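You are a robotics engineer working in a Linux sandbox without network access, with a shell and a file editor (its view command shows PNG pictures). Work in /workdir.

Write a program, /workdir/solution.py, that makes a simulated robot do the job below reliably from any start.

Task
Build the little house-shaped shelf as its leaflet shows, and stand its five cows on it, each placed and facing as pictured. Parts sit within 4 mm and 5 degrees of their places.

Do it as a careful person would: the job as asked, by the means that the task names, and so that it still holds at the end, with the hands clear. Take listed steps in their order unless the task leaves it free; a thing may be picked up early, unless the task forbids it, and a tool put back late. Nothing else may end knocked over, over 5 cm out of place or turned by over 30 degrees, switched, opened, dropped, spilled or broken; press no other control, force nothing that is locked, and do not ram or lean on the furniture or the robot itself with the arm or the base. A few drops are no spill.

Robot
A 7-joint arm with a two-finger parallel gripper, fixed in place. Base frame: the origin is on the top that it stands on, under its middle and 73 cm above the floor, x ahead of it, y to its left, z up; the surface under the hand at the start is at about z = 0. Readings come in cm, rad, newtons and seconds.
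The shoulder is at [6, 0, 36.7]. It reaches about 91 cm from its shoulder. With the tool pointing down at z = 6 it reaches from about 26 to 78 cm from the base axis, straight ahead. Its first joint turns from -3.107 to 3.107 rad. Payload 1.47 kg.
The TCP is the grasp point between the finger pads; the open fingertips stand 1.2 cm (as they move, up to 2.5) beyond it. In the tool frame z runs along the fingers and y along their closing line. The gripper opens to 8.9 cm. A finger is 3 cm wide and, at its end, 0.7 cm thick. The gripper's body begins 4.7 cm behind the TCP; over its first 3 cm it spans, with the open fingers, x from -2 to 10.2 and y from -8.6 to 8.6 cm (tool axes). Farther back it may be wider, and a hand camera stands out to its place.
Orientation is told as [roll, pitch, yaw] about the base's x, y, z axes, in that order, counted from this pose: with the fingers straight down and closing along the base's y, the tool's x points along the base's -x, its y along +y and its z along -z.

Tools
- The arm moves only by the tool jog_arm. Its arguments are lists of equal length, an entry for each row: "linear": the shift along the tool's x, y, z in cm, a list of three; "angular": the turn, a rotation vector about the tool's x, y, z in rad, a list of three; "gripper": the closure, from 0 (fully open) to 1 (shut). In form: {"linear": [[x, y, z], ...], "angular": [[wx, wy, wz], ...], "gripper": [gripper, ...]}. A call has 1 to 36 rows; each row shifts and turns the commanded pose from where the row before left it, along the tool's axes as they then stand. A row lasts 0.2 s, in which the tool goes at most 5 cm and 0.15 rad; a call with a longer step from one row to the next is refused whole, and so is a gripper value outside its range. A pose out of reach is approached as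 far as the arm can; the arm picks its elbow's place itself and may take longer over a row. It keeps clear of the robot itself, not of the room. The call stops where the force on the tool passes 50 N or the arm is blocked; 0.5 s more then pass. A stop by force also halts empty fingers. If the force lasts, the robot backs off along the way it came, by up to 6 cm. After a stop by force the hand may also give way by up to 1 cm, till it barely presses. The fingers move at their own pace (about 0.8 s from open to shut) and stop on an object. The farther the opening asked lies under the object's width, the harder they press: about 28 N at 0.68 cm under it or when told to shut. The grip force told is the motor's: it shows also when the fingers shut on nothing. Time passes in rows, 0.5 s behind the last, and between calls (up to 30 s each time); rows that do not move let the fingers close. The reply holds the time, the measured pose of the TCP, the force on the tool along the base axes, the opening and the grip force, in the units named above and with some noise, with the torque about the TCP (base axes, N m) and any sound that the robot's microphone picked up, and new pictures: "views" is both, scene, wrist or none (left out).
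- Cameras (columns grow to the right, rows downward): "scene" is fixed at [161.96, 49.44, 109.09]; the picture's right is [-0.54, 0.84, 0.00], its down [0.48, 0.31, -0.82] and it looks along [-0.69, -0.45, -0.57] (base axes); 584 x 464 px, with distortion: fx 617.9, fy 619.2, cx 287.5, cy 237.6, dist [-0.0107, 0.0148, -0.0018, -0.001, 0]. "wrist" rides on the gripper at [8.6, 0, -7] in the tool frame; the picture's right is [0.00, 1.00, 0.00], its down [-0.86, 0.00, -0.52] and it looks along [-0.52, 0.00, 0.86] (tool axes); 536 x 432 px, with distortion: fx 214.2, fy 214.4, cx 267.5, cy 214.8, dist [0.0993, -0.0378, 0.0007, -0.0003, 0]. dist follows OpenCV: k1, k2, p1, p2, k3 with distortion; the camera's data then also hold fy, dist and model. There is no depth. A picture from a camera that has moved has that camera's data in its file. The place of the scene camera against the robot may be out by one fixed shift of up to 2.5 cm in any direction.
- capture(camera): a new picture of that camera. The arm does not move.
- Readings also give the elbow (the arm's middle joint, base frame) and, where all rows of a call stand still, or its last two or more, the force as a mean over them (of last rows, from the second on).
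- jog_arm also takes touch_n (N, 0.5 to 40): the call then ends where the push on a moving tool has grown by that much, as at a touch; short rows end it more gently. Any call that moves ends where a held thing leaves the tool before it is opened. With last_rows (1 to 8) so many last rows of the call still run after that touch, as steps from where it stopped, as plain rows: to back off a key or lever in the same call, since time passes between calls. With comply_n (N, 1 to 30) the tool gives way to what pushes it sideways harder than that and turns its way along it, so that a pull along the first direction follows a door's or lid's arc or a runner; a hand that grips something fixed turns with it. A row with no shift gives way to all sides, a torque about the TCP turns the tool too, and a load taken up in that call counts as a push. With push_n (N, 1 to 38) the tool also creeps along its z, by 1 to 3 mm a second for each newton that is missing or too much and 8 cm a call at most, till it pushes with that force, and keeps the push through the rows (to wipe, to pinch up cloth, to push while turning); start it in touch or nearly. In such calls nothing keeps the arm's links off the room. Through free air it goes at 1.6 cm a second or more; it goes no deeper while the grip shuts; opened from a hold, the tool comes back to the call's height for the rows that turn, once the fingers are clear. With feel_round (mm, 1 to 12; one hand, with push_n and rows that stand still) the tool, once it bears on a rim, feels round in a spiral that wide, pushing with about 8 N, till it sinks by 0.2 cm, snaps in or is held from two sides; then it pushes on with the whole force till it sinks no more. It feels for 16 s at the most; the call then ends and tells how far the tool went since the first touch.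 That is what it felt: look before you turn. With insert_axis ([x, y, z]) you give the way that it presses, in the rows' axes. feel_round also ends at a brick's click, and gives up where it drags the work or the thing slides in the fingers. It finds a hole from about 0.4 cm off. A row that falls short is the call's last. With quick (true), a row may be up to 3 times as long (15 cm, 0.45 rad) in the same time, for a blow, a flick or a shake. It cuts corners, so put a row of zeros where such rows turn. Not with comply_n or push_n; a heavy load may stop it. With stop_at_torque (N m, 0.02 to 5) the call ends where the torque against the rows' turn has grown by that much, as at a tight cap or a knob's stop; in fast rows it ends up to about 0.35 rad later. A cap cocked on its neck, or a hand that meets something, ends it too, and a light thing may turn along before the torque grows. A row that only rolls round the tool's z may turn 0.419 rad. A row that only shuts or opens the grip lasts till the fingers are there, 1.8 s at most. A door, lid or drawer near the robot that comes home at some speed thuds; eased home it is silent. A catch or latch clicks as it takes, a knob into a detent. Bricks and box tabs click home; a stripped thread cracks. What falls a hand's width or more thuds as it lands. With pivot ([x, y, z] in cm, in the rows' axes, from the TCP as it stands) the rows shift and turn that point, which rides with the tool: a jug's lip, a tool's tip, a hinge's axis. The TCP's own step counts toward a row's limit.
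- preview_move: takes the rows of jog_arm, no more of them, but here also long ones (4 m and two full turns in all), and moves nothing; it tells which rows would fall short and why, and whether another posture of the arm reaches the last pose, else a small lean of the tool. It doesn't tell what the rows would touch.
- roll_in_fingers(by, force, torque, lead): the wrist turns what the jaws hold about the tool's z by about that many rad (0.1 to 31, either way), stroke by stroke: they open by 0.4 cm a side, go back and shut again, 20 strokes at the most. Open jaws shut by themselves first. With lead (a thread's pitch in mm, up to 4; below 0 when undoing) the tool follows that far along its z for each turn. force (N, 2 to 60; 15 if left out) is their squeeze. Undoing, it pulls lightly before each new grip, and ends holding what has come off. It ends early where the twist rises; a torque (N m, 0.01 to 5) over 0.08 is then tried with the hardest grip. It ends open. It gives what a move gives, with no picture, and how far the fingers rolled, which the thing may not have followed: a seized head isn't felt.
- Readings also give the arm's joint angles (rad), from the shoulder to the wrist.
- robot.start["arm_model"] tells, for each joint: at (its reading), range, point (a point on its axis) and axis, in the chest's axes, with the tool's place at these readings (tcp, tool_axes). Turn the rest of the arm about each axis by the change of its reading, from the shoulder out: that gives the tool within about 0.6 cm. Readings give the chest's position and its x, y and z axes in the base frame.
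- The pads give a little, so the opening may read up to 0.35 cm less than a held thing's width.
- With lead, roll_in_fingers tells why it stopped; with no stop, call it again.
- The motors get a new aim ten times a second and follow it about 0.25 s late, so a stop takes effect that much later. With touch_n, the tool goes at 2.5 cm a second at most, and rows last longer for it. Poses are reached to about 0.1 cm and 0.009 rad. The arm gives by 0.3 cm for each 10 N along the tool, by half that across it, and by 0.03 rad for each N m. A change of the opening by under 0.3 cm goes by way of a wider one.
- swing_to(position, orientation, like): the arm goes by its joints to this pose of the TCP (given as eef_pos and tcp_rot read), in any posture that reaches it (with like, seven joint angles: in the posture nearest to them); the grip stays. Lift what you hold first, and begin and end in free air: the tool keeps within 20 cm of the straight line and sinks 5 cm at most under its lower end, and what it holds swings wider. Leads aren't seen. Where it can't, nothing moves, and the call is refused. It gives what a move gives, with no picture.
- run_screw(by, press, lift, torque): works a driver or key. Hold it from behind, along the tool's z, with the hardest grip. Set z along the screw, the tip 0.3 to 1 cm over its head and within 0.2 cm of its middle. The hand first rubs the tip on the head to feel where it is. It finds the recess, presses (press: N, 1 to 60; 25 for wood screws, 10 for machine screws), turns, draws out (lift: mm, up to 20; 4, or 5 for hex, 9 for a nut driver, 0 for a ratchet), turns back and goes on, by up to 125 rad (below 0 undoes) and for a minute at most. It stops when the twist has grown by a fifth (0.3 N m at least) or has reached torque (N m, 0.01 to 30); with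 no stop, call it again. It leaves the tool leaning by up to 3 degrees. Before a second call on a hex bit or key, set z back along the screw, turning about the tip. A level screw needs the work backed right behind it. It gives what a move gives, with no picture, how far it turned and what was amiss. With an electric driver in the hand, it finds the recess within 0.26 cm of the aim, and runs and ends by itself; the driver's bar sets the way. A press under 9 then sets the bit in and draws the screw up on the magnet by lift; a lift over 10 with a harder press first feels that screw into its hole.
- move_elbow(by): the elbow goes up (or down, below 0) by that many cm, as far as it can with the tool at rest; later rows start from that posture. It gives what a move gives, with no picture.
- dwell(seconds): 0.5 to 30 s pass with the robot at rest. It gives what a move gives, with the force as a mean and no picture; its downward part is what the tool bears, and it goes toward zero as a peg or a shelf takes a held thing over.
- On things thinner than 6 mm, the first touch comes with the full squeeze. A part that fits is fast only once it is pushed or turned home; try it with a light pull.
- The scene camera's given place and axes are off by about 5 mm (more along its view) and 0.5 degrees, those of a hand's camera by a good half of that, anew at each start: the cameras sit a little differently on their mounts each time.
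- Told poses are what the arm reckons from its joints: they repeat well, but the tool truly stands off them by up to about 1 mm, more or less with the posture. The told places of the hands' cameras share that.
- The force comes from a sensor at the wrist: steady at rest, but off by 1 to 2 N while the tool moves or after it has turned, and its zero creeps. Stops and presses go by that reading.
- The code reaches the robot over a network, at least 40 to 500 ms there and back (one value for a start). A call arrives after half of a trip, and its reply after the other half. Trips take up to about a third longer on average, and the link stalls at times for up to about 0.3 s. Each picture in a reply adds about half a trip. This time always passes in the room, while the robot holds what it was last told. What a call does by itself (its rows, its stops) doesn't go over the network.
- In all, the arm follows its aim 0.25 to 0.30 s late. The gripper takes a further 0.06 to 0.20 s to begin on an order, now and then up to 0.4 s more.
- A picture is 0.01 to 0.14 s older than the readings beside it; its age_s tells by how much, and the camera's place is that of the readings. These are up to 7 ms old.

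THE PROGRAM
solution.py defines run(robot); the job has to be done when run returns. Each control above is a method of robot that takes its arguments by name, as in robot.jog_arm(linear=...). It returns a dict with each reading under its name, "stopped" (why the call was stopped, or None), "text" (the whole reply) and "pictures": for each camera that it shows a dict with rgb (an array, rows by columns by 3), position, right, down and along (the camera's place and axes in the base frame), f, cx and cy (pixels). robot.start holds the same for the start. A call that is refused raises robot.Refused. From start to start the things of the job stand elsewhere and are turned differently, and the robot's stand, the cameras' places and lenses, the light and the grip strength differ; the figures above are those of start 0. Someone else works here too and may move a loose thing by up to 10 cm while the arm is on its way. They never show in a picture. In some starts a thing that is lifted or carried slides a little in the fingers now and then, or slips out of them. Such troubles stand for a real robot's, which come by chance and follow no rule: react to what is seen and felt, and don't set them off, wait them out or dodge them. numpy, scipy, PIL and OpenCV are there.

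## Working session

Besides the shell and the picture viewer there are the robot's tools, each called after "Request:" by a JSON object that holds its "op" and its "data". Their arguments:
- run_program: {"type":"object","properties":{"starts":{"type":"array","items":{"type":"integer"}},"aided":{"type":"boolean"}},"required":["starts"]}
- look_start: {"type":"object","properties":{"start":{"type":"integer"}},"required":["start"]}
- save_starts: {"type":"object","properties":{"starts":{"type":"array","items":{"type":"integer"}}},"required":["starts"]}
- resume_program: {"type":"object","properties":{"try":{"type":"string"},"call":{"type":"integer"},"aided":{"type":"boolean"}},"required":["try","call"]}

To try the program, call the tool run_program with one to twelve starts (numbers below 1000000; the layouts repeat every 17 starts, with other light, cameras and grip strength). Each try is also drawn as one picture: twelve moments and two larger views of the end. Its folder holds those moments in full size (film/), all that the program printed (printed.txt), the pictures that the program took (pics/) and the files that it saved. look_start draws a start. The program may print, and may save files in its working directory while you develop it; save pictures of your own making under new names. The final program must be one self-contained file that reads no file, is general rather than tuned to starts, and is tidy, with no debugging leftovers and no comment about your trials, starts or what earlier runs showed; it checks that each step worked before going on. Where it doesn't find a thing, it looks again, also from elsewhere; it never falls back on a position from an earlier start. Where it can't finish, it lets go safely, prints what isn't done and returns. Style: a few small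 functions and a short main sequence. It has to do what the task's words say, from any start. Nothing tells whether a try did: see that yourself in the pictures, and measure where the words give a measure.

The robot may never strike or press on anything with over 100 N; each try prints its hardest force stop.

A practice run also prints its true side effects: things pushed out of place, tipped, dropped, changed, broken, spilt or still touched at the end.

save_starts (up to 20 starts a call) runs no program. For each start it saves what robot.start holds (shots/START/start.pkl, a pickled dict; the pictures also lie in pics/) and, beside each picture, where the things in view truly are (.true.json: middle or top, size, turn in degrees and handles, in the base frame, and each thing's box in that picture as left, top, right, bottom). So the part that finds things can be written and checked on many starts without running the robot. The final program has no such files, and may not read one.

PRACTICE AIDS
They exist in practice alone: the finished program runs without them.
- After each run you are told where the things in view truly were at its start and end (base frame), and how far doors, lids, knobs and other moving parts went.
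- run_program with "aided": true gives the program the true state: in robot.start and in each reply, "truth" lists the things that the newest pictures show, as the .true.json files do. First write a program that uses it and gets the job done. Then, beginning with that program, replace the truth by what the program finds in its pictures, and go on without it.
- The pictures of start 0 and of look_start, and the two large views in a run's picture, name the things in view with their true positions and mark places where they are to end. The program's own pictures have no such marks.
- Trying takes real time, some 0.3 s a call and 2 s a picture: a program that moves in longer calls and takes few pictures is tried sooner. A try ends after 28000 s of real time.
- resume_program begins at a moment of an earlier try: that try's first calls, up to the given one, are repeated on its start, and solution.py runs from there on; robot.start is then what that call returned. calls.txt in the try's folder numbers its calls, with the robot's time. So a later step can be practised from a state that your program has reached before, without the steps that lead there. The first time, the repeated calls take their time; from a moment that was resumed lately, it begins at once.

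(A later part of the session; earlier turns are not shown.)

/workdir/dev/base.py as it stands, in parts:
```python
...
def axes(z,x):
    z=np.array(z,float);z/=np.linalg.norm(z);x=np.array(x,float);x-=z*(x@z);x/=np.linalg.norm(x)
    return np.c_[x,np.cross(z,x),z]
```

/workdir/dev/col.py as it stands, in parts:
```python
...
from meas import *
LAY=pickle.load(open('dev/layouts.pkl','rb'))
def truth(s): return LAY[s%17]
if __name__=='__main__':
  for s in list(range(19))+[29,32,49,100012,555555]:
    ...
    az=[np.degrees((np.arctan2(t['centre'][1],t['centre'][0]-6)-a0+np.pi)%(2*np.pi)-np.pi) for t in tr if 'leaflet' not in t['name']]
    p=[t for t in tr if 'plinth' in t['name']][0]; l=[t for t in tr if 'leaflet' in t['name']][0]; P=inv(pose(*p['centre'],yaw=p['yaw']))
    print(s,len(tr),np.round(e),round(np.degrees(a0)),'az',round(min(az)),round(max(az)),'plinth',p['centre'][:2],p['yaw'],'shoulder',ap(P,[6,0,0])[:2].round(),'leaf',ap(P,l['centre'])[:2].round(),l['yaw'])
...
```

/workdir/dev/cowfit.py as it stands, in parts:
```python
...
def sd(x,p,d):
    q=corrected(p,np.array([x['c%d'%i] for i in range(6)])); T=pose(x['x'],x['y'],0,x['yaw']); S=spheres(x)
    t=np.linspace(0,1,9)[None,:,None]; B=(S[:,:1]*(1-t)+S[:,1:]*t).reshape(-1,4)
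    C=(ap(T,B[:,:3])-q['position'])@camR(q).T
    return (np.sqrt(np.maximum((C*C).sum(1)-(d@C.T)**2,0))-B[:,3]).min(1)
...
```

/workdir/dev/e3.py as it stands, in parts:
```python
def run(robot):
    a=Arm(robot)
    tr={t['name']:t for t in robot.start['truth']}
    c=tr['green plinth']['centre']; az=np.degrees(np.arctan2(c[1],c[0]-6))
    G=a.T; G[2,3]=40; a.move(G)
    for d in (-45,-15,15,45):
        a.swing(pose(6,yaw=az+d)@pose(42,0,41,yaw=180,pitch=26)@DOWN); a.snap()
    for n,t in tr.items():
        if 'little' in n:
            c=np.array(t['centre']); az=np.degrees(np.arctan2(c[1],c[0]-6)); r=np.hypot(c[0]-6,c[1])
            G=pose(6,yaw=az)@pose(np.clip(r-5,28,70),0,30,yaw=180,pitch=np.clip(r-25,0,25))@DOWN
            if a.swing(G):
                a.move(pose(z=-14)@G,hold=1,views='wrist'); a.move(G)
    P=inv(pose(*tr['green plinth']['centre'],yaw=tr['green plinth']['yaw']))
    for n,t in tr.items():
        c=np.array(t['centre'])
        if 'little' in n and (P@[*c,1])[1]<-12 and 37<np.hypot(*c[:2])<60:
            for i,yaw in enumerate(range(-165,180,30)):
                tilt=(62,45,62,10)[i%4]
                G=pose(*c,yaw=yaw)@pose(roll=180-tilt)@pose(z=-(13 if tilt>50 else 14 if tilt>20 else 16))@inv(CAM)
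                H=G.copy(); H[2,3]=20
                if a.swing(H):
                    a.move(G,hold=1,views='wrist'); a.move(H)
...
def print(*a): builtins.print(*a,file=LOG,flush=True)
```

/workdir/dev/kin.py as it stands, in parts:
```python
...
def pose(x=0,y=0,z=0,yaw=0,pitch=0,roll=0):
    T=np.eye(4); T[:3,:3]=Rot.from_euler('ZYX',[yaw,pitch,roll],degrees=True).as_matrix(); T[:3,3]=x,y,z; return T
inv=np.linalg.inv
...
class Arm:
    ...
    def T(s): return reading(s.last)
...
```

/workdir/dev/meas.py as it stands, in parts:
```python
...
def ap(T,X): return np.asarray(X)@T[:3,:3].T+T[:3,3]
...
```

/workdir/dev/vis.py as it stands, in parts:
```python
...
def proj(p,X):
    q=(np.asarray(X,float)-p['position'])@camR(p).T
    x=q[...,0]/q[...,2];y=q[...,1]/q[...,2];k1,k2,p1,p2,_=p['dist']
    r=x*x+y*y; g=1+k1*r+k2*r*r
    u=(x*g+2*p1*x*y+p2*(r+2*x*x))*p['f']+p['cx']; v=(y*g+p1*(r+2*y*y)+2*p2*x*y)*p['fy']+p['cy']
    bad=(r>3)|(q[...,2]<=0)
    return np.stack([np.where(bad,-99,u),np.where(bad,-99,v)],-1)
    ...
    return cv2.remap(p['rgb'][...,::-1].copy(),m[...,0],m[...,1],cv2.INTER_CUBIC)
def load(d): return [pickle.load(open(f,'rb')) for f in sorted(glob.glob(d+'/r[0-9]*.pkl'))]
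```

```bash
cd /workdir; sed -i "s/l=\[t for t in tr if 'leaflet' in t\['name'\]\]\[0\]/l=([t for t in tr if 'leaflet' in t['name']]+[p])[0]/" dev/col.py; python dev/col.py | tail -19
```

```text
5 16 [ 35. -21.  25.] -36 az -55 20 plinth [40.8, -29.1] -175.0 shoulder [ 32. -32.] leaf [0. 0.] -175.0
6 17 [ 24. -37.  34.] -64 az -32 42 plinth [34.9, -27.7] 176.0 shoulder [ 31. -26.] leaf [-1. 33.] -178.0
7 16 [ 29. -37.  32.] -58 az -20 86 plinth [28.6, -31.0] -94.0 shoulder [-29. -25.] leaf [-4. 29.] -90.0
8 16 [ 28. -43.  29.] -62 az -31 41 plinth [37.1, -28.5] 173.0 shoulder [ 34. -24.] leaf [-2. 32.] -180.0
9 17 [ 21. -46.  26.] -72 az -10 60 plinth [31.1, -39.4] -91.0 shoulder [-39. -26.] leaf [-0. 30.] -90.0
10 16 [ 45. -12.  28.] -17 az -74 10 plinth [39.0, -24.0] 177.0 shoulder [ 34. -22.] leaf [ 0. -0.] 177.0
11 16 [27. 41. 33.] 63 az -50 42 plinth [40.2, 29.3] 10.0 shoulder [-39. -23.] leaf [ 5. 31.] 0.0
12 18 [  8. -36.  30.] -86 az -31 70 plinth [49.1, -31.8] 179.0 shoulder [ 44. -31.] leaf [-2. 28.] 177.0
13 17 [ 48. -23.  26.] -29 az -3 64 plinth [41.6, -6.2] -134.0 shoulder [ 20. -30.] leaf [-36.   6.] -45.0
14 16 [ 23. -39.  28.] -67 az -23 49 plinth [38.8, -24.5] -176.0 shoulder [ 31. -27.] leaf [ 3. 32.] 180.0
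15 18 [  8. -47.  33.] -87 az -22 77 plinth [54.0, -32.4] 175.0 shoulder [ 51. -28.] leaf [0. 0.] 175.0
16 16 [ 30. -22.  26.] -42 az -38 30 plinth [45.5, -25.5] -180.0 shoulder [ 40. -26.] leaf [ 2. 31.] 180.0
17 17 [48.  7. 32.] 10 az -104 -28 plinth [35.0, -32.1] -176.0 shoulder [ 27. -34.] leaf [ 4. 28.] 180.0
18 17 [ 24. -47.  32.] -69 az -34 54 plinth [35.3, -31.2] 178.0 shoulder [ 30. -30.] leaf [-1. 29.] -179.0
29 18 [ 11. -39.  30.] -83 az -34 67 plinth [49.1, -31.8] 179.0 shoulder [ 44. -31.] leaf [-2. 28.] 177.0
32 18 [46.  2. 35.] 3 az -112 -13 plinth [54.0, -32.4] 175.0 shoulder [ 51. -28.] leaf [0. 0.] 175.0
49 18 [53.  3. 25.] 3 az -113 -14 plinth [54.0, -32.4] 175.0 shoulder [ 51. -28.] leaf [0. 0.] 175.0
100012 17 [ 22. -40.  24.] -68 az -36 53 plinth [35.3, -31.2] 178.0 shoulder [ 30. -30.] leaf [-1. 29.] -179.0
555555 18 [ 26. -40.  32.] -63 az -54 47 plinth [49.1, -31.8] 179.0 shoulder [ 44. -31.] leaf [-2. 28.] 177.0
```

View /workdir/v/a.png

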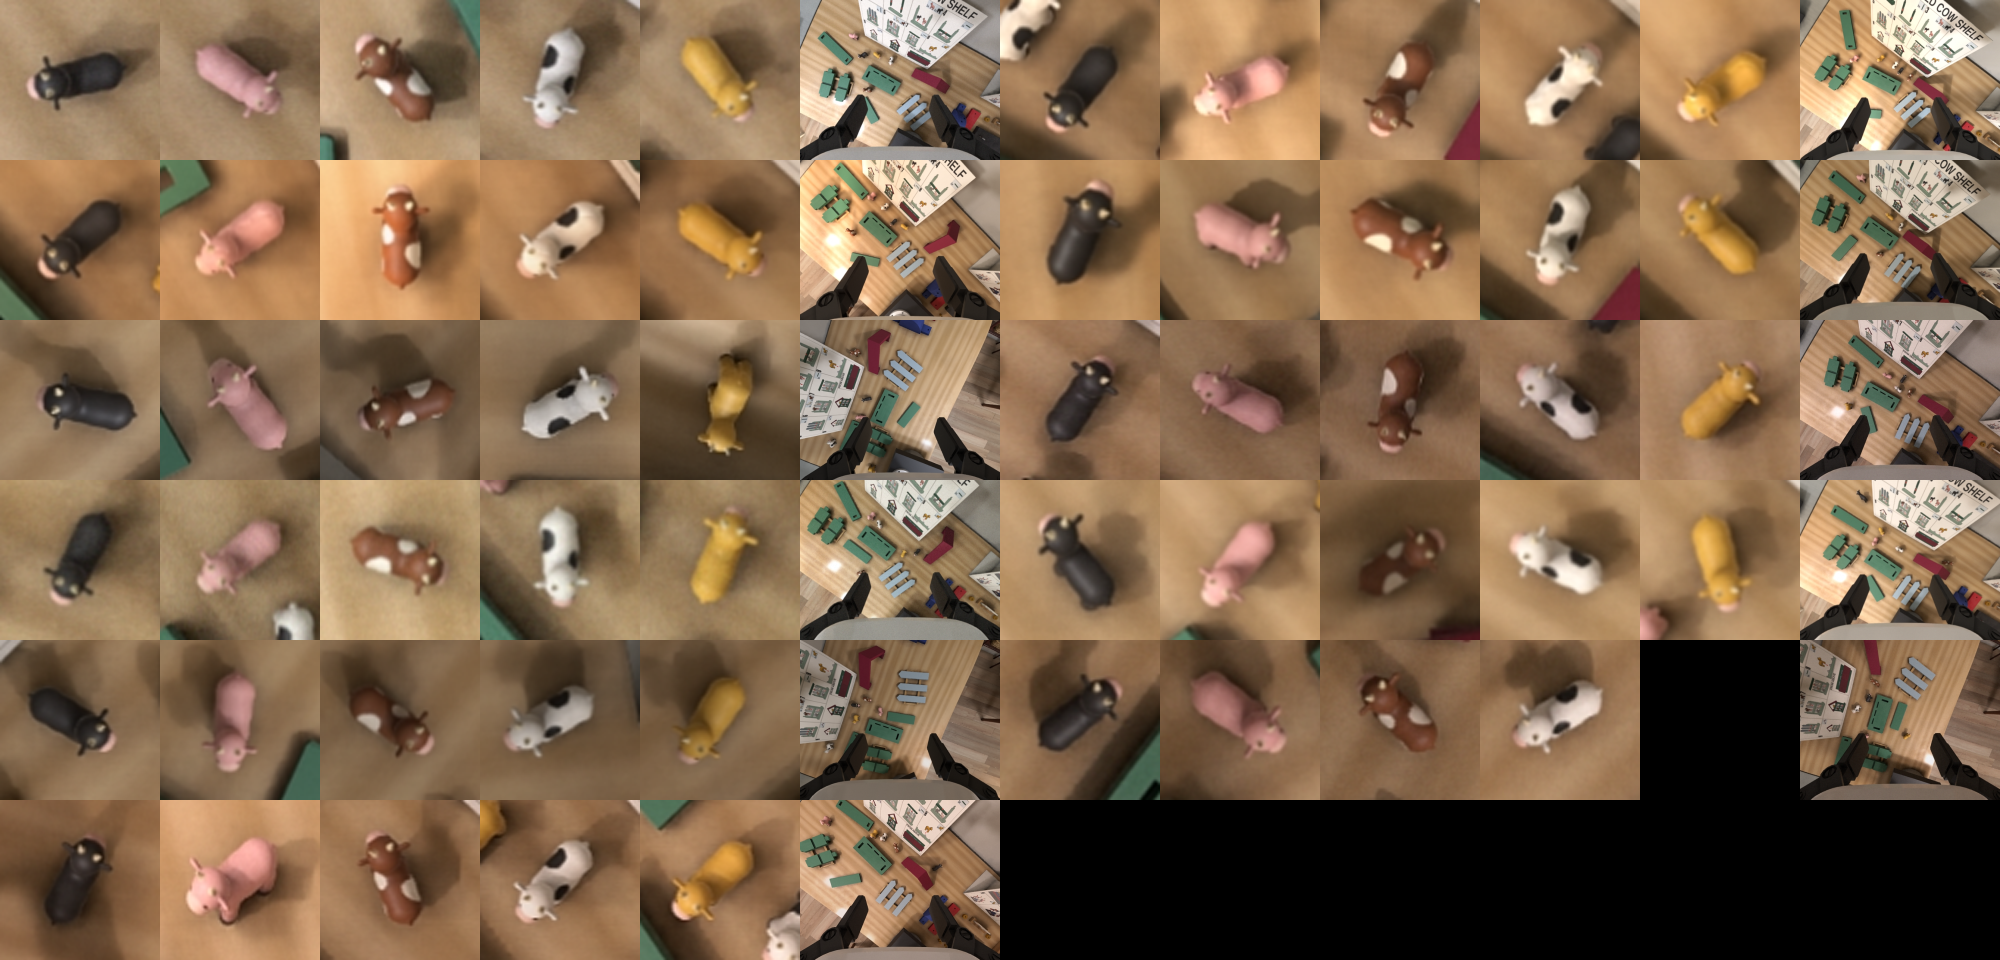

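```bash
cd /workdir; cat > dev/col2.py <<'EOF'
from col import *
S={}
def feat(p):
    L=np.log(cv2.GaussianBlur(p['rgb'].astype(np.float32),(0,0),.7)+4); F=np.dstack([L[...,0]-L[...,1],L[...,1]-L[...,2],L[...,1]])
    m=(F[...,0]>.1)&(F[...,0]<.55)&(F[...,1]>.15)&(F[...,1]<.7)&(F[...,2]>4); w=np.median(F[m],0)
    return F-w,w
cols=dict(wood=(90,140,190),green=(0,160,0),slat=(255,120,0),roof=(60,0,160),black=(0,0,0),pink=(255,0,255),brown=(0,60,120),white=(160,160,160),yellow=(0,220,220),leaflet=(255,255,0),batten=(0,0,255))
for d in sorted(glob.glob('runs/00[78]*')):
    ws=[]
    for i,r in enumerate(load(d)[:9]):
        p=r['pictures']['wrist']; F,w=feat(p); ws.append(w)
        for t in r['truth']:
            n=t['name']; T=pose(*t['centre'][:2],0,t['yaw'])
            if 'little' in n: k=n.split()[1]; X=[(x,y,3.2) for x in(-1.7,-1,-.3) for y in(-.3,0,.3)]+[(1.3,0,4.2)]
            elif 'board' in n or 'green' in n: k='green'; X=[(x,y,t['foot_top_z'][1]) for x in(-4,2,4) for y in(-1,1)]
            elif 'slat' in n: k='slat'; X=[(0,y,1.6) for y in(-5,-2,2,5)]
            elif 'roof' in n: k='roof'; X=[(x,y,11-abs(x)*.85) for x in(-8,-3,3,8) for y in(-1,1)]
            elif 'leaflet' in n: k='leaflet'; X=[(x,-9.3,.7) for x in range(-18,18,3)]
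            else: continue
            for k,X in [(k,X)]+([('wood',[(3.5*np.cos(a),3*np.sin(a),2) for a in range(6)])] if 'little' in n else []):
              for u,v in proj(p,ap(T,X)).round().astype(int):
                if 5<u<530 and 5<v<250: S.setdefault(k,[]).append([*F[v,u],i<4])
    print(d,np.mean(ws,0).round(2),np.std(ws,0).round(3))
im=np.full((800,1600,3),255,np.uint8)
for g in np.arange(-1,1.01,.2): im[:,int(400+g*380)]=im[int(400-g*380)]=im[:,int(1200+g*380)]=220
for k,v in S.items():
    v=np.array(v); print(k,len(v),np.percentile(v[:,:3],[5,50,95],axis=0).T.round(2).tolist())
    for a,b,l,s in v[::max(1,len(v)//900)]:
        cv2.circle(im,(int(400+a*380),int(400-b*380)),1,cols[k],-1); cv2.circle(im,(int(1200+a*380),int(400-(l+.6)*190)),1,cols[k],-1)
cv2.imwrite('v/a.png',im)
EOF
python dev/col2.py
```

```text
runs/007_start1 [0.18 0.25 4.97] [0.007 0.01  0.058]
runs/007_start4 [0.26 0.34 4.99] [0.016 0.029 0.115]
runs/007_start7 [0.19 0.27 4.83] [0.005 0.008 0.05 ]
runs/008_start12 [0.18 0.3  4.95] [0.006 0.016 0.077]
runs/008_start13 [0.22 0.3  4.66] [0.008 0.012 0.059]
runs/008_start15 [0.27 0.31 4.87] [0.01  0.018 0.104]
runs/008_start2 [0.24 0.33 4.99] [0.008 0.011 0.108]
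runs/008_start3 [0.24 0.35 4.91] [0.008 0.012 0.077]
runs/008_start5 [0.26 0.28 4.75] [0.011 0.011 0.113]
runs/008_start6 [0.22 0.32 4.98] [0.008 0.019 0.109]
runs/008_start9 [0.26 0.31 4.72] [0.007 0.016 0.047]
roof 216 [[0.54, 0.82, 0.94], [-0.65, -0.58, -0.39], [-1.6, -1.23, -0.87]]
black 559 [[-0.17, -0.12, -0.0], [-0.3, -0.24, -0.06], [-1.34, -0.93, -0.4]]
wood 1750 [[-0.02, 0.02, 0.08], [-0.04, 0.02, 0.11], [-0.65, -0.12, 0.16]]
white 593 [[-0.19, -0.15, -0.07], [-0.27, -0.23, -0.13], [-0.18, 0.37, 0.61]]
yellow 556 [[0.02, 0.06, 0.1], [0.15, 0.45, 0.55], [-0.23, 0.11, 0.35]]
green 1057 [[-0.64, -0.59, -0.51], [-0.13, -0.07, 0.02], [-0.3, -0.14, 0.03]]
pink 600 [[0.04, 0.1, 0.18], [-0.28, -0.25, -0.09], [-0.25, 0.08, 0.28]]
brown 505 [[-0.1, 0.21, 0.3], [-0.19, 0.01, 0.13], [-0.98, -0.5, 0.25]]
leaflet 443 [[-0.17, -0.15, -0.06], [-0.26, -0.23, -0.14], [-0.05, 0.32, 0.47]]
slat 155 [[-0.3, -0.29, -0.28], [-0.37, -0.35, -0.32], [0.19, 0.27, 0.34]]
```

View /workdir/v/a.png

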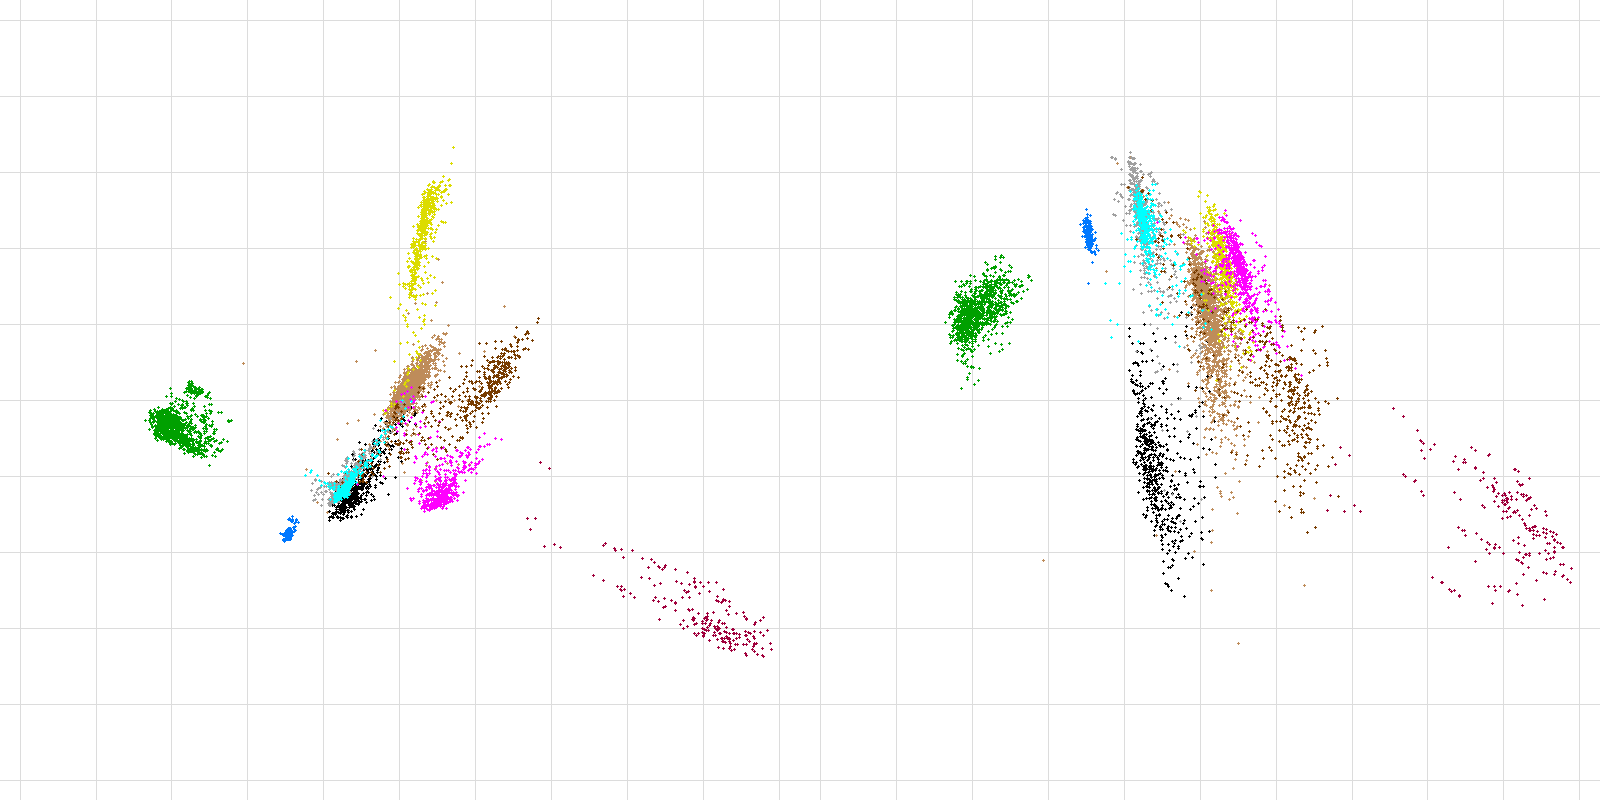

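```bash
cd /workdir; mkdir -p src; cat > src/a_geom.py <<'EOF'
"""Builds the house-shaped cow shelf in the order of its leaflet.

Parts are found by fitting their shapes to the hand camera's pictures. Lengths are in cm and
poses are 4 x 4 matrices. In the plinth's frame x is to the right, y to the back and z up.
"""
from collections import namedtuple
from functools import cache, cached_property
from itertools import product

import cv2
import numpy as np
from numpy.linalg import inv, norm
from scipy.optimize import least_squares
from scipy.spatial import ConvexHull, cKDTree
from scipy.spatial.transform import Rotation


class Setback(Exception):
    """A step did not go as planned."""


# ---------------------------------------------------------------- geometry

def pose(x=0, y=0, z=0, yaw=0, pitch=0, roll=0):
    return screw([x, y, z, *Rotation.from_euler("ZYX", [yaw, pitch, roll], degrees=True).as_rotvec()])


def screw(six):
    """The pose made of a shift and a rotation vector."""
    result = np.eye(4)
    result[:3, 3], result[:3, :3] = six[:3], Rotation.from_rotvec(six[3:6]).as_matrix()
    return result


def offset(a, b):
    """The shift and the rotation vector that lead from pose a to pose b, in a's axes."""
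    step = inv(a) @ b
    return step[..., :3, 3], Rotation.from_matrix(step[..., :3, :3]).as_rotvec()


def near(a, b, cm, degrees):
    shift, turn = offset(a, b)
    return norm(shift) < cm and norm(turn) < np.radians(degrees)


def apply(poses, points):
    return np.asarray(points) @ poses[..., :3, :3].swapaxes(-1, -2) + poses[..., None, :3, 3]


def box(xs, ys, zs):
    return list(product(xs, ys, zs))


def both(value):
    return -value, value


def prism(half_width, *profile):
    return [(x, y, z) for x, z in profile for y in both(half_width)]


def capsule(*spheres):
    rays = np.array([ray for ray in product((-1, 0, 1), repeat=3) if any(ray)])
    return np.vstack([middle + radius * rays / norm(rays, axis=1)[:, None] for *middle, radius in spheres])


def mirrored(solids, signs):
    return solids + [np.multiply(solid, signs) for solid in solids]


def skin(solids, spacing):
    """Points all over the surface of some convex solids."""
    points = []
    for hull in map(ConvexHull, solids):
        for corners in hull.points[hull.simplices]:
            n = int(norm(np.ptp(corners, axis=0)) / spacing) + 1
            i, j = np.triu_indices(n + 1)
            points.append(np.c_[i, j - i, n - j] @ corners / n)
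    points = np.vstack([*solids, *points])
    return points[np.unique(np.round(points / spacing), axis=0, return_index=True)[1]]


# ---------------------------------------------------------------- the hand and the kit

DOWN = pose(pitch=180)
OVER = pose(roll=180)
ROBOT_STAND = [box(both(14), (-10.5, 24), (9, 10)), box((-13, -8), (17.5, 22.5), (99, 100))]


def fingertip(opening):
    """How far the fingers reach beyond the TCP."""
    return np.sqrt(5.7 ** 2 - (opening / 2 - 0.83) ** 2) - 3.2


def hand_solids(opening):
    y, z = opening / 2, fingertip(opening)
    finger = [box(both(1.55), (y, y + 0.7), (z - 4.2, z - 0.2)) + box(both(1.35), (y, y + 0.7), [z]),
              box(both(0.8), (y, y + 1.5), (z - 4.7, z - 1.05)),
              box(both(1.45), (y + 0.65, y + 1.6), (z - 5.3, z - 4.2)) + box(both(1.9), (0.8, 1.8), [-7.9]),
              box(both(1), [y + 1.8], [z - 4.6]) + box(both(1), (1, 5.3), [-10])
              + box(both(1), [5.55 + 0.76 * y], (-3.55 - 0.76 * y, -4.5 - 0.76 * y))]
    body = [box(both(2.2), both(3.8), [-4.7]) + box(both(3.75), both(4), [-15.5]),
            box(both(4), both(4), (-29, -15.5)), box((-5.6, -3), both(2), (-12.4, -8.65))]
    camera = [prism(1.25, (8, -8.2), (10.2, -7), (11.3, -8.9), (9.2, -10.2)),
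              prism(0.5, (3.3, -12.6), (8.4, -9.1), (9, -9.9), (3.9, -13.4))]
    return mirrored(finger, (1, -1, 1)) + body + camera


@cache
def hand_skin(opening):
    return skin(hand_solids(opening), 0.5)


Grasp = namedtuple("Grasp", "tool width")


def grasps(width, spots, leans, rolls=(0,), frame=np.eye(4)):
    """Ways to pinch a part along its y, the best first.

    The pads' lowest corner lies at a spot (x, z). The hand leans toward +x and rolls toward -y.
    """
    return [Grasp(frame @ pose(roll=roll) @ pose(x, 0, z, pitch=lean)
                  @ pose(-1.55 * np.sign(lean), 0, fingertip(width), yaw=turn) @ DOWN, width)
            for turn, (x, z), lean, roll in product((0, 180), spots, leans, rolls)]


class Kind:
    """A sort of part: its shape, how it may rest, the grasps to mount it and those to shift it."""

    def __init__(self, name, colours, solids, rests, firm=(), rough=(), cuts=()):
        self.name, self.colours, self.solids, self.rests = name, colours, solids, rests
        self.firm, self.rough, self.cuts = list(firm), list(rough), cuts

    @cached_property
    def skin(self):
        return skin(self.solids, 0.2)


def cow(colour, **patches):
    trunk, head = (0.44, 0, 0), (1.39, 0, 1.41)
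    legs = [capsule((hoof, 0.54, -1.95, 0.45), (hip, 0.46, -0.6, 0.52)) for hoof, hip in ((-1.61, -1.77), (0.93, 0.61))]
    solids = [capsule((-1.46, 0, 0, 1.02), (*trunk, 1)), capsule((*trunk, 0.7), (*head, 0.7)),
              capsule((*head, 0.9), (2.1, 0, 1.13, 0.58)), box((1.25, 1.55), both(1.4), (1.7, 2))]
    nose_to_rump = [grasp for turn in both(90)
                    for grasp in grasps(5.3, [(0.85, -0.4)], (45, 35, 55), frame=pose(0.12, 0, 0.5, pitch=-17.6) @ pose(yaw=turn))]
    return Kind(colour + " cow", {"pink": 0.3, **patches, colour: 1}, solids + mirrored(legs, (1, -1, 1)),
                [pose(z=2.39), pose(z=1.05, roll=90), pose(z=1.05, roll=-90)],
                grasps(2, [(-0.15, -0.95)], (18, 24, 12), (0, 13, -13, 17, -17)),
                grasps(2, [(-1.8, -1.4)], (-20, -40), (0, 15, -15)) + nose_to_rump)


PLINTH = Kind("plinth", {"green": 1}, [box(both(11), both(4.7), (0, 2.2))], [pose()],
              cuts=box((-6, -5, -1, 0, 1, 5, 6), (2.6, 3.3), [2.2]))
SIDE = Kind("side board", {"green": 1},
            [box((-7.2, 6.6), both(2.8), (-0.7, 0.1)), box((-7.2, -0.85), both(2.8), both(0.7)),
             box((0.23, 6.6), both(2.8), both(0.7)),
             box((-8.68, -7.2), both(2), both(0.5)) + box([-8.8], both(1.88), both(0.38)),
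             box((6.6, 8.5), both(1.1), both(0.5)) + box([8.8], both(0.8), both(0.2))],
            [pose(z=z, roll=roll) for roll in (0, 180) for z in (0.7, 1.7)],
            [grasp for frame in (pose(), OVER) for grasp in grasps(5.6, [(2, -0.65), (5.3, -0.65)], (45, 55, 35), frame=frame)],
            grasps(5.6, [(-3, -0.55), (3, -0.55)], (0, 30, -30)) + grasps(2.2, [(8.4, -0.9)], [0], (15, -15, 22, -22, 28, -28)),
            cuts=box((-0.85, 0.23), (-2, -1, 0, 1, 2), [0.7]))
SLAT = Kind("slat", {"slat": 1}, [box((-8.8, 7.2), both(1.8), both(0.3)) + box([8.8], [0], both(0.3))],
            [pose(z=0.3), pose(z=1.3)],
            grasps(3.6, [(6.2, -1.1)], (60, 52, 45, 35)), grasps(3.6, [(0, -0.22)], [0]))
SHELF = Kind("shelf board", {"green": 1},
             [box(both(8.65), both(2.55), both(0.5)) + box(both(8.4), both(2.8), both(0.25))], [pose(z=0.5)],
             grasps(5.6, [(0, -0.4), (3.8, -0.4), (-3.8, -0.4)], (0, 12, -12, 25, -25)),
             grasps(5.6, [(6.5, -0.4), (-6.5, -0.4)], (0, 30, -30)))
TOP = Kind("top board", {"green": 1}, [box(both(10.4), both(2.8), both(0.5))], [pose(z=0.5)],
           grasps(5.6, [(2.6, -0.45), (-2.6, -0.45)], (42, -42)) + grasps(5.6, [(9, -0.4), (-9, -0.4)], [0]),
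           grasps(5.6, [(0, -0.4), (7, -0.4), (-7, -0.4)], (0, 30, -30)))
ROOF = Kind("roof", {"roof": 1},
            mirrored([prism(2.8, (0, 11.2), (0, 10), (11.5, 0.25), (12.1, 0.95)), box((7.5, 10.4), both(2.8), (0, 1.2))], (-1, 1, 1)),
            [pose(), pose(0, 5.6, 2.8, roll=90)],
            grasps(5.6, [(0, 8.2)], (0, 20, -20, 40, -40)), grasps(5.6, [(6, 3.5), (-6, 3.5)], (0, 30, -30)))
BLACK, PINK, BROWN, WHITE, YELLOW = cow("black"), cow("pink"), cow("brown", white=0.6), cow("white", black=0.6), cow("yellow")

Step = namedtuple("Step", "kind homes lead_in")


def step(kind, x, y, z, yaws, pitch=0, lead_in=(0, 0, 1.5)):
    """A part's place on the plinth, with the turns that look alike, and from where it goes in."""
    return Step(kind, [pose(x, y, z, yaw, pitch) for yaw in yaws], pose(*lead_in))


STEPS = [step(SIDE, -8.8, -0.5, 9.4, [180], -90, (0, 0, 3)), step(SIDE, 8.8, -0.5, 9.4, [0], -90, (0, 0, 3)),
         step(BLACK, -4, -0.5, 4.59, [0]), step(PINK, 4, -0.5, 4.59, [180]),
         step(SHELF, 0, -0.5, 9.1, [0, 180], 0, (0, -8, 0)),
         *[step(SLAT, x, 2.95, 9.4, [90, -90], -90, (0, 0, 10.5)) for x in (0, -5.2, 5.2)],
         step(BROWN, -4, -0.5, 11.99, [0]), step(WHITE, 4, -0.5, 11.99, [180]),
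         step(TOP, 0, -0.5, 16.5, [0, 180], 0, (0, 0, 3.5)),
         step(YELLOW, 0, -0.5, 19.39, [0]),
         step(ROOF, 0, -0.5, 17, [0, 180], 0, (0, 0, 2.5))]


EOF
cat > src/c_vis.py <<'EOF'
# ---------------------------------------------------------------- seeing

# Log red/green, log green/blue and log brightness, each less that of the table's wood.
PALETTE = [("wood", 0, 0, 0), ("wood", 0.06, 0.09, -0.8), ("green", -0.55, -0.07, -0.2), ("green", -0.42, -0.03, -1.2),
           ("slat", -0.29, -0.35, 0), ("roof", 0.65, -0.48, -1.2), ("black", -0.13, -0.24, -1.1),
           ("white", -0.15, -0.23, 0.3), ("pink", 0.11, -0.23, 0), ("brown", 0.23, 0.03, -0.55),
           ("yellow", 0.06, 0.42, 0), ("blue", -0.45, -1, -1)]
COLOUR_SCALE = np.array([[8, 12, 0], [21, -14, 0], [0, 0, 2.5]])


def sample(image, pixels):
    """The image's values at fractional pixels; 0 outside."""
    at = np.float32(pixels).reshape(-1, pixels.shape[-2], 2)
    return cv2.remap(image, at, None, cv2.INTER_LINEAR).reshape(pixels.shape[:-1] + image.shape[2:])


class View:
    """A picture whose pixels are labelled by colour. The array mount corrects the camera's told place."""

    def __init__(self, picture, mount):
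        self.picture, self.mount, self.told = picture, mount, np.eye(4)
        self.told[:3] = np.transpose([picture[key] for key in ("right", "down", "along", "position")])
        self.rgb = cv2.GaussianBlur(np.float32(picture["rgb"]), (0, 0), 0.7)
        tone = np.log(self.rgb + 4) @ np.float32([[1, 0, 0], [-1, 1, 1], [0, -1, 0]])
        woody = ((tone > (0.1, 0.15, 3.8)) & (tone < (0.55, 0.7, 6))).all(axis=2)
        tone = (tone - np.median(tone[woody] if woody.any() else [(0.22, 0.3, 4.9)], axis=0)) @ COLOUR_SCALE.T
        self.label = cKDTree([COLOUR_SCALE @ entry[1:] for entry in PALETTE]).query(tone)[1]
        self.hand = np.zeros(self.label.shape, bool)

    def project(self, points):
        x, y, z = np.moveaxis(apply(inv(self.told @ screw(self.mount)), points), -1, 0)
        z = np.maximum(z, np.hypot(x, y) / 1.7)
        x, y, (k1, k2, p1, p2, _) = x / z, y / z, self.picture["dist"]
        r = x * x + y * y
        gain = 1 + k1 * r + k2 * r * r + 2 * p1 * y + 2 * p2 * x
        return np.stack([(x * gain + p2 * r) * self.picture["f"] + self.picture["cx"],
                         (y * gain + p1 * r) * self.picture["fy"] + self.picture["cy"]], axis=-1)

    def coloured(self, colours):
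        return np.float32([colours.get(entry[0], 0) for entry in PALETTE])[self.label]

    def silhouette(self, solids, place, rim=0):
        mask = np.zeros(self.label.shape, np.uint8)
        for solid in solids:
            corners = apply(place, solid)
            if len(corners) < 20:
                corners = np.linspace(corners[:, None], corners, 5).reshape(-1, 3)
            cv2.fillConvexPoly(mask, cv2.convexHull(np.int32(self.project(corners) * 16)), 1, shift=4)
        return cv2.dilate(mask, None, iterations=rim) > 0

    def outline(self, solids, place):
        """Points on the outline of some solids, in their frame, and the outward normals in the picture."""
        points, ahead = [], []
        for solid in solids:
            rays = apply(inv(self.told @ screw(self.mount)) @ place, solid)
            ring = np.array(solid)[cv2.convexHull(np.float32(rays[:, :2] / np.maximum(rays[:, 2:], 0.1)), returnPoints=False)[:, 0]]
            ring = np.vstack([ring, ring[:1]])
            way = np.r_[0, np.cumsum(norm(np.diff(ring, axis=0), axis=1))]
            for into, lead in ((points, 0), (ahead, 0.01)):
                into.extend(np.transpose([np.interp(np.arange(0.15, way[-1] - 0.02, 0.3) + lead, way, axis) for axis in ring.T]))
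        pixels = self.project(apply(place, points))
        normals = (self.project(apply(place, ahead)) - pixels)[:, ::-1] * (1, -1)
        normals /= norm(normals, axis=1)[:, None] + 1e-9
        outer = sample(np.float32(self.silhouette(solids, place)), pixels + 2 * normals) < 0.3
        return np.array(points)[outer], normals[outer]

    def edges(self, kind, place, clear, span):
        """Outline points in plain view, their normals, the edges found within span pixels, and the share in view."""
        points, normals = self.outline(kind.solids, place)
        across = self.project(apply(place, points))[:, None] + np.arange(-span - 2, span + 2.1, 0.25)[:, None] * normals[:, None]
        seen = sample(np.float32(clear), across)[:, 4 * span:-4 * span].min(axis=1) > 0.9
        own, rgb = sample(np.float32((self.coloured(kind.colours) > 0) & clear), across), sample(self.rgb, across)
        slope = norm(rgb[:, 10:-6] - rgb[:, 6:-10], axis=2) * (own[:, :-16] - own[:, 16:] > 0.4)
        peak = slope.argmax(axis=1)[:, None]
        weight = np.maximum(slope - 0.7 * slope.max(axis=1)[:, None], 1e-9) * (abs(np.arange(slope.shape[1]) - peak) < 6)
        found = (weight[..., None] * across[:, 8:-8]).sum(axis=1) / weight.sum(axis=1)[:, None]
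        found[slope.max(axis=1) < 3] = np.nan
        return points[seen], normals[seen], found[seen], seen.mean()


Match = namedtuple("Match", "place quality in_view")
RESTING = (3, 3, 0.05, 0.001, 0.001, 0.5)


def refine(kind, guess, sights, play=RESTING, axes=np.eye(4), spans=(6, 4, 2, 2), calibrate=False):
    """Fits a part's outline to the edges in some (view, clear pixels) pairs.

    play is how far the part may plausibly be off along and about the given axes.
    """
    frame, mount = axes.copy(), sights[0][0].mount
    if not axes[:3, 3].any():
        frame[:3, 3] = guess[:3, 3]
    scale = np.r_[play, [0.3] * 3, [0.01] * 3][:12 if calibrate else 6]
    state = np.r_[np.zeros(6), mount][:len(scale)] / scale

    def misses(state):
        if calibrate:
            mount[:] = (state * scale)[6:]
        place = frame @ screw(state * scale) @ inv(frame) @ guess
        return place, np.concatenate([((view.project(apply(place, points)) - found) * normals).sum(axis=1)
                                      for (view, _), (points, normals, found, _) in zip(sights, edges)])

    def residuals(state):
        miss = np.nan_to_num(misses(state)[1]) / (0.25 * span)
        return np.r_[np.sign(miss) * np.sqrt(np.log1p(miss ** 2)) * 0.4, state]

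    place = guess
    for span in spans:
        edges = [view.edges(kind, place, clear, span) for view, clear in sights]
        state = least_squares(residuals, state, method="lm", xtol=1e-4, ftol=1e-4).x
        place, miss = misses(state)
    return Match(place, (abs(miss) < 1.3).sum() / (len(miss) + 3), max(entry[3] for entry in edges))


def candidates(kind, rests, sights, middle, radius):
    """The poses around a point that best explain the part's colour in the pictures, the best first."""
    size = int(2 * (radius + 15))
    ground = np.moveaxis(np.mgrid[-size:size, -size:size] / 2, 0, -1) + middle[:2]
    bodies = [apply(rest, kind.skin) for rest in rests]
    levels = np.arange(0, max(body[:, 2].max() for body in bodies) + 0.7, 0.7)
    cells = np.array([np.dstack([ground, np.full(ground.shape[:2], z)]) for z in levels])
    votes = sum(sample(np.float32(np.dstack([2 * view.coloured(kind.colours) - 1, clear]) * clear[..., None]), view.project(cells))
                for view, clear in sights)
    evidence = votes[..., 0] / (votes[..., 1] + 0.1)
    i, j = np.nonzero((evidence.max(axis=0) > 0) & (norm(ground - middle[:2], axis=2) < radius))
    probes, best = np.random.default_rng(0).uniform(-14, 14, (20000, 2)), {}
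    for n, body in enumerate(bodies if len(i) else []):
        gap, nearest = cKDTree(body[:, :2]).query(probes, distance_upper_bound=1.4)
        chosen = np.r_[np.flatnonzero(gap < 0.13)[:120], np.flatnonzero((gap > 0.6) & (gap < 1.4))[:80]]
        for yaw in range(0, 360, 5):
            x, y, z = np.int32(np.round(apply(pose(yaw=yaw), np.c_[probes[chosen], body[nearest[chosen], 2]]) / (0.5, 0.5, 0.7))).T
            score = evidence[z, i[:, None] + x, j[:, None] + y] @ np.where(gap[chosen] < 0.13, 1, -1)
            k = score.argmax()
            best[n, yaw // 45] = max(best.get((n, yaw // 45), ()), (score[k], *ground[i[k], j[k]], yaw, n))
    return [pose(x, y, 0, yaw) @ rests[n] for _, x, y, yaw, n in sorted(best.values(), reverse=True)[:4 * len(rests)]]


def cuts_seen(kind, place, sights):
    """How well the slots or the groove that this pose would show are there in the pictures, from -1 to 1."""
    if not kind.cuts or place[2, 2] < 0.5:
        return 0
    contrast = []
    for view, clear in sights:
        pixels = view.project(apply(place, kind.cuts))
        relief = cv2.morphologyEx(np.log(view.rgb[..., 1] + 4), cv2.MORPH_GRADIENT, np.ones((3, 3)))
        contrast.extend(sample(relief, pixels)[sample(np.float32(clear), pixels) > 0.9])
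    return np.clip(np.mean(contrast) / 0.07 - 1, -1, 1) if contrast else 0


def search(kind, rests, sights, middle, radius):
    """The best match for a part within radius of a point."""
    matches = [refine(kind, guess, sights) for guess in candidates(kind, rests, sights, middle, radius)]
    return max(matches, key=lambda match: match.quality * min(1, 2 * match.in_view) + 0.1 * cuts_seen(kind, match.place, sights),
               default=Match(None, 0, 0))


EOF
cat > dev/tv.py <<'EOF'
import sys,pickle,glob,time
exec(open('src/a_geom.py').read()+open('src/c_vis.py').read())
def load(d): return [pickle.load(open(f,'rb')) for f in sorted(glob.glob(d+'/r[0-9]*.pkl'))]
def reading(r): return pose(*r['eef_pos'],*np.degrees(r['tcp_rot'])[::-1])@DOWN
LAY=pickle.load(open('dev/layouts.pkl','rb'))
def mk(r,mount):
    v=View(r['pictures']['wrist'],mount); v.hand=v.silhouette(hand_solids(r['width'])[:9],reading(r),4); return v
def err(k,T,tr):
    key={'plinth':'green pl'}.get(k.name,k.name)
    t=min([t for t in tr if key in t['name'] and 'slotted' not in t['name'].replace('slotted top','top')],key=lambda t:norm(t['centre'][:2]-T[:2,3]))
    y=np.degrees(np.arctan2(T[1,0],T[0,0]))-t['yaw']-{'side board':180,'slat':90}.get(k.name,0); m=180 if k in(SHELF,TOP,ROOF) else 360
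    return norm(t['centre'][:2]-T[:2,3]),(y+m/2)%m-m/2
if __name__=='__main__':
  ims=[]
  for d in sorted(glob.glob('runs/00[78]*'))[int(sys.argv[1])::2]:
    rs=load(d); mount=np.zeros(6); V=[mk(r,mount) for r in rs[:4]]; S=[(v,~v.hand&~v.silhouette(ROBOT_STAND[:1],pose(),2)) for v in V]; tr=LAY[int(d.split('start')[1])%17]; t0=time.time(); o=[]; P={}
    for k in (PLINTH,ROOF,TOP,SHELF,SIDE,SIDE,SLAT,SLAT,SLAT,YELLOW,PINK,BROWN,BLACK,WHITE):
        m=search(k,k.rests[:2] if k in(SIDE,SLAT) else k.rests[:1],S,P[PLINTH][:3,3] if P else np.array([40,0]),60)
        if k is PLINTH: m=refine(k,m.place,S,calibrate=True)
        P[k]=m.place
        for v,c in S: c&=~v.silhouette(k.solids,m.place,1)
        o.append('%s %.2f %.1f %.0f'%(k.name[:5],m.quality,*err(k,m.place,tr)))
    print(d[9:],round(time.time()-t0),'|'.join(o)); o=[]
    for r in rs[4:9]:
        v=mk(r,mount); k=min((YELLOW,PINK,BROWN,BLACK,WHITE),key=lambda k:norm(v.project(P[k][None,:3,3])[0]-[268,200]))
        m=search(k,k.rests,[(v,~v.hand)],P[k][:3,3],11); o.append('%s %.2f %.2f %.0f z%.1f'%(k.name[:5],m.quality,*err(k,m.place,tr),m.place[2,3]))
    print('     ','|'.join(o),mount.round(3))
    if len(ims)<2:
        v=V[1]; C=np.uint8([(90,140,190),(60,100,150),(0,160,0),(0,90,0),(255,120,0),(60,0,160),(0,0,0),(255,255,255),(255,0,255),(0,40,100),(0,220,220),(255,0,0)])
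        a=v.picture['rgb'][...,::-1].copy(); a[cv2.morphologyEx(np.uint8(S[1][1]),cv2.MORPH_GRADIENT,np.ones((2,2)))>0]=(0,255,255); ims.append(np.hstack([a,C[v.label]]))
  cv2.imwrite('v/a%s.png'%sys.argv[1],np.vstack(ims))
EOF
export OMP_NUM_THREADS=1; (python dev/tv.py 0 > /tmp/o0 2>&1 & python dev/tv.py 1 > /tmp/o1 2>&1; wait); cat /tmp/o0 /tmp/o1
```

```text
start1 13 plint 0.99 0.4 0|roof 0.96 0.3 -0|top b 0.84 0.5 -1|shelf 0.84 0.4 0|side  0.93 0.4 -0|side  0.84 0.6 0|slat 0.88 0.2 1|slat 0.96 0.2 1|slat 0.89 0.1 -0|yello 0.73 0.5 1|pink  0.79 0.5 -2|brown 0.78 23.0 102|black 0.67 0.5 1|white 0.48 20.6 -100
      black 0.75 0.31 0 z2.4|pink  0.82 0.27 2 z2.4|brown 0.73 23.19 102 z2.4|brown 0.68 22.85 101 z2.4|yello 0.80 0.39 -2 z2.4 [-0.014 -0.097 -0.237  0.002 -0.001 -0.   ]
start7 13 plint 0.82 0.2 -1|roof 0.94 0.6 -0|top b 0.98 0.2 0|shelf 0.83 0.3 -1|side  0.76 0.1 0|side  0.81 0.2 0|slat 0.83 0.6 -1|slat 0.89 0.5 -1|slat 0.88 0.5 -1|yello 0.83 0.3 -1|pink  0.77 0.3 -1|brown 0.60 0.7 1|black 0.80 0.4 -0|white 0.81 0.1 -0
      black 0.80 0.40 1 z2.4|pink  0.83 0.39 -0 z2.4|brown 0.71 0.36 -1 z2.4|white 0.85 0.29 -1 z2.4|yello 0.78 0.34 1 z2.4 [-0.077 -0.337 -0.333  0.004 -0.003  0.004]
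start13 12 plint 0.91 0.2 0|roof 0.88 0.4 -0|top b 0.86 0.4 -0|shelf 0.70 0.2 0|side  0.82 0.4 -1|side  0.75 0.4 -0|slat 0.96 0.4 0|slat 0.97 0.3 0|slat 0.96 0.4 0|yello 0.72 0.4 2|pink  0.72 0.3 2|brown 0.67 0.4 -6|black 0.23 69.5 -47|white 0.78 0.4 2
      yello 0.77 0.52 1 z2.4|pink  0.80 0.37 -1 z2.4|brown 0.68 0.58 0 z2.4|white 0.80 0.49 0 z2.4|yello 0.74 0.52 0 z2.4 [-0.013 -0.186 -0.613  0.002  0.006  0.001]
start2 13 plint 0.91 0.2 -0|roof 0.94 0.1 0|top b 0.92 0.4 -1|shelf 0.83 0.1 0|side  0.92 0.3 0|side  0.75 0.4 0|slat 0.88 0.1 -0|slat 0.92 0.1 0|slat 0.94 0.1 0|yello 0.77 0.3 -3|pink  0.61 0.2 -2|brown 0.61 0.2 -4|black 0.31 53.6 57|white 0.39 51.6 92
      brown 0.73 0.11 -2 z2.4|pink  0.68 0.03 -1 z2.4|brown 0.78 0.09 -0 z2.4|yello 0.68 0.18 -1 z2.4|yello 0.71 0.11 0 z2.4 [-0.108 -0.252 -0.437  0.004 -0.002  0.005]
start5 13 plint 0.92 0.2 -0|roof 0.98 0.1 -0|top b 0.90 0.2 0|shelf 0.86 0.2 0|side  0.93 0.3 -0|side  0.85 0.4 0|slat 0.95 0.1 -0|slat 0.90 0.1 -0|slat 0.89 0.1 -0|yello 0.78 0.1 0|pink  0.82 0.1 1|brown 0.72 0.3 3|black 0.81 0.2 1|white 0.80 0.0 1
      black 0.80 0.03 1 z2.4|pink  0.82 0.12 1 z2.4|brown 0.70 0.22 -2 z2.4|white 0.90 0.05 1 z2.4|yello 0.80 0.01 -1 z2.4 [ 0.033 -0.081 -0.3    0.003  0.002 -0.001]
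start9 12 plint 0.90 0.3 0|roof 0.88 0.4 1|top b 0.92 0.2 0|shelf 0.81 0.3 -0|side  0.76 0.2 -0|side  0.77 0.2 -0|slat 0.85 0.5 -0|slat 0.84 0.4 -0|slat 0.90 0.4 -0|yello 0.76 0.3 3|pink  0.79 0.2 2|brown 0.78 0.2 -1|black 0.33 65.5 180|white 0.79 0.2 2
      white 0.70 0.25 2 z2.4|pink  0.81 0.38 -3 z2.4|brown 0.84 0.24 -1 z2.4|white 0.84 0.26 1 z2.4 [ 0.003 -0.027 -0.004 -0.002  0.002 -0.   ]
start4 12 plint 0.91 0.2 0|roof 0.89 0.2 -0|top b 0.90 0.4 0|shelf 0.94 0.2 -0|side  0.91 0.3 -0|side  0.94 0.4 -0|slat 0.88 0.1 1|slat 0.92 0.0 1|slat 0.86 0.1 1|yello 0.76 0.3 4|pink  0.59 0.4 -2|brown 0.76 0.1 -2|black 0.23 48.6 -143|white 0.52 21.0 166
      yello 0.81 0.13 -2 z2.4|pink  0.58 0.24 1 z2.4|brown 0.78 0.03 -0 z2.4|pink  0.42 0.34 -2 z2.4|yello 0.75 0.15 0 z2.4 [ 0.028 -0.166  0.131 -0.003 -0.003 -0.002]
start12 12 plint 0.93 0.3 0|roof 0.90 0.3 -0|top b 0.93 0.4 -0|shelf 0.82 0.2 0|side  0.81 1.0 -0|side  0.90 0.4 -0|slat 0.97 0.2 0|slat 0.96 0.1 1|slat 0.97 0.2 1|yello 0.78 0.3 -3|pink  0.77 0.4 3|brown 0.83 31.0 -90|black 0.64 0.3 -1|white 0.48 25.0 -69
      black 0.74 0.12 -0 z2.4|pink  0.85 0.14 -0 z2.4|yello 0.61 1.10 180 z2.4|brown 0.79 31.07 -94 z2.4|yello 0.80 0.15 -0 z2.4 [-0.028  0.204 -0.303  0.003 -0.004  0.001]
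start15 12 plint 0.89 0.4 1|roof 0.97 0.3 0|top b 0.87 0.5 0|shelf 0.92 0.3 0|side  0.83 0.5 1|side  0.94 0.5 1|slat 0.97 0.1 -0|slat 0.96 0.1 -0|slat 0.95 0.2 0|yello 0.66 0.5 4|pink  0.67 0.7 2|brown 0.72 0.2 -0|black 0.60 0.3 178|white 0.83 0.4 -1
      black 0.75 0.21 0 z2.4|pink  0.80 0.15 1 z2.4|brown 0.83 0.15 -1 z2.4|white 0.85 0.17 -0 z2.4|yello 0.78 0.13 1 z2.4 [ 0.09  -0.019 -0.012  0.     0.004 -0.005]
start3 13 plint 0.93 0.3 0|roof 0.95 0.3 -0|top b 0.88 0.4 0|shelf 0.95 0.3 -0|side  0.84 0.5 1|side  0.75 1.1 0|slat 0.96 0.1 0|slat 0.89 0.1 0|slat 0.93 0.1 0|yello 0.75 0.2 2|pink  0.80 0.4 -0|brown 0.73 0.3 -0|black 0.24 27.5 82|white 0.74 0.3 -0
      black 0.29 32.49 -165 z1.1|pink  0.90 0.17 -1 z2.4|brown 0.73 0.19 -1 z2.4|white 0.80 0.16 -0 z2.4|yello 0.81 0.12 2 z2.4 [-0.027  0.139 -0.098  0.002 -0.001  0.001]
start6 12 plint 0.89 0.1 0|roof 0.96 0.0 -0|top b 0.87 0.2 -0|shelf 0.85 0.2 -0|side  0.87 0.2 0|side  0.80 0.3 0|slat 0.95 0.1 -0|slat 0.96 0.1 -0|slat 0.91 0.1 -0|yello 0.72 0.1 0|pink  0.82 0.1 -1|brown 0.65 0.1 -0|black 0.51 1.1 178|white 0.73 0.0 1
      black 0.77 0.11 0 z2.4|pink  0.80 0.06 0 z2.4|brown 0.80 0.06 -1 z2.4|white 0.78 0.09 -0 z2.4|yello 0.83 0.17 -2 z2.4 [-0.014 -0.132 -0.398  0.002  0.004  0.001]
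```

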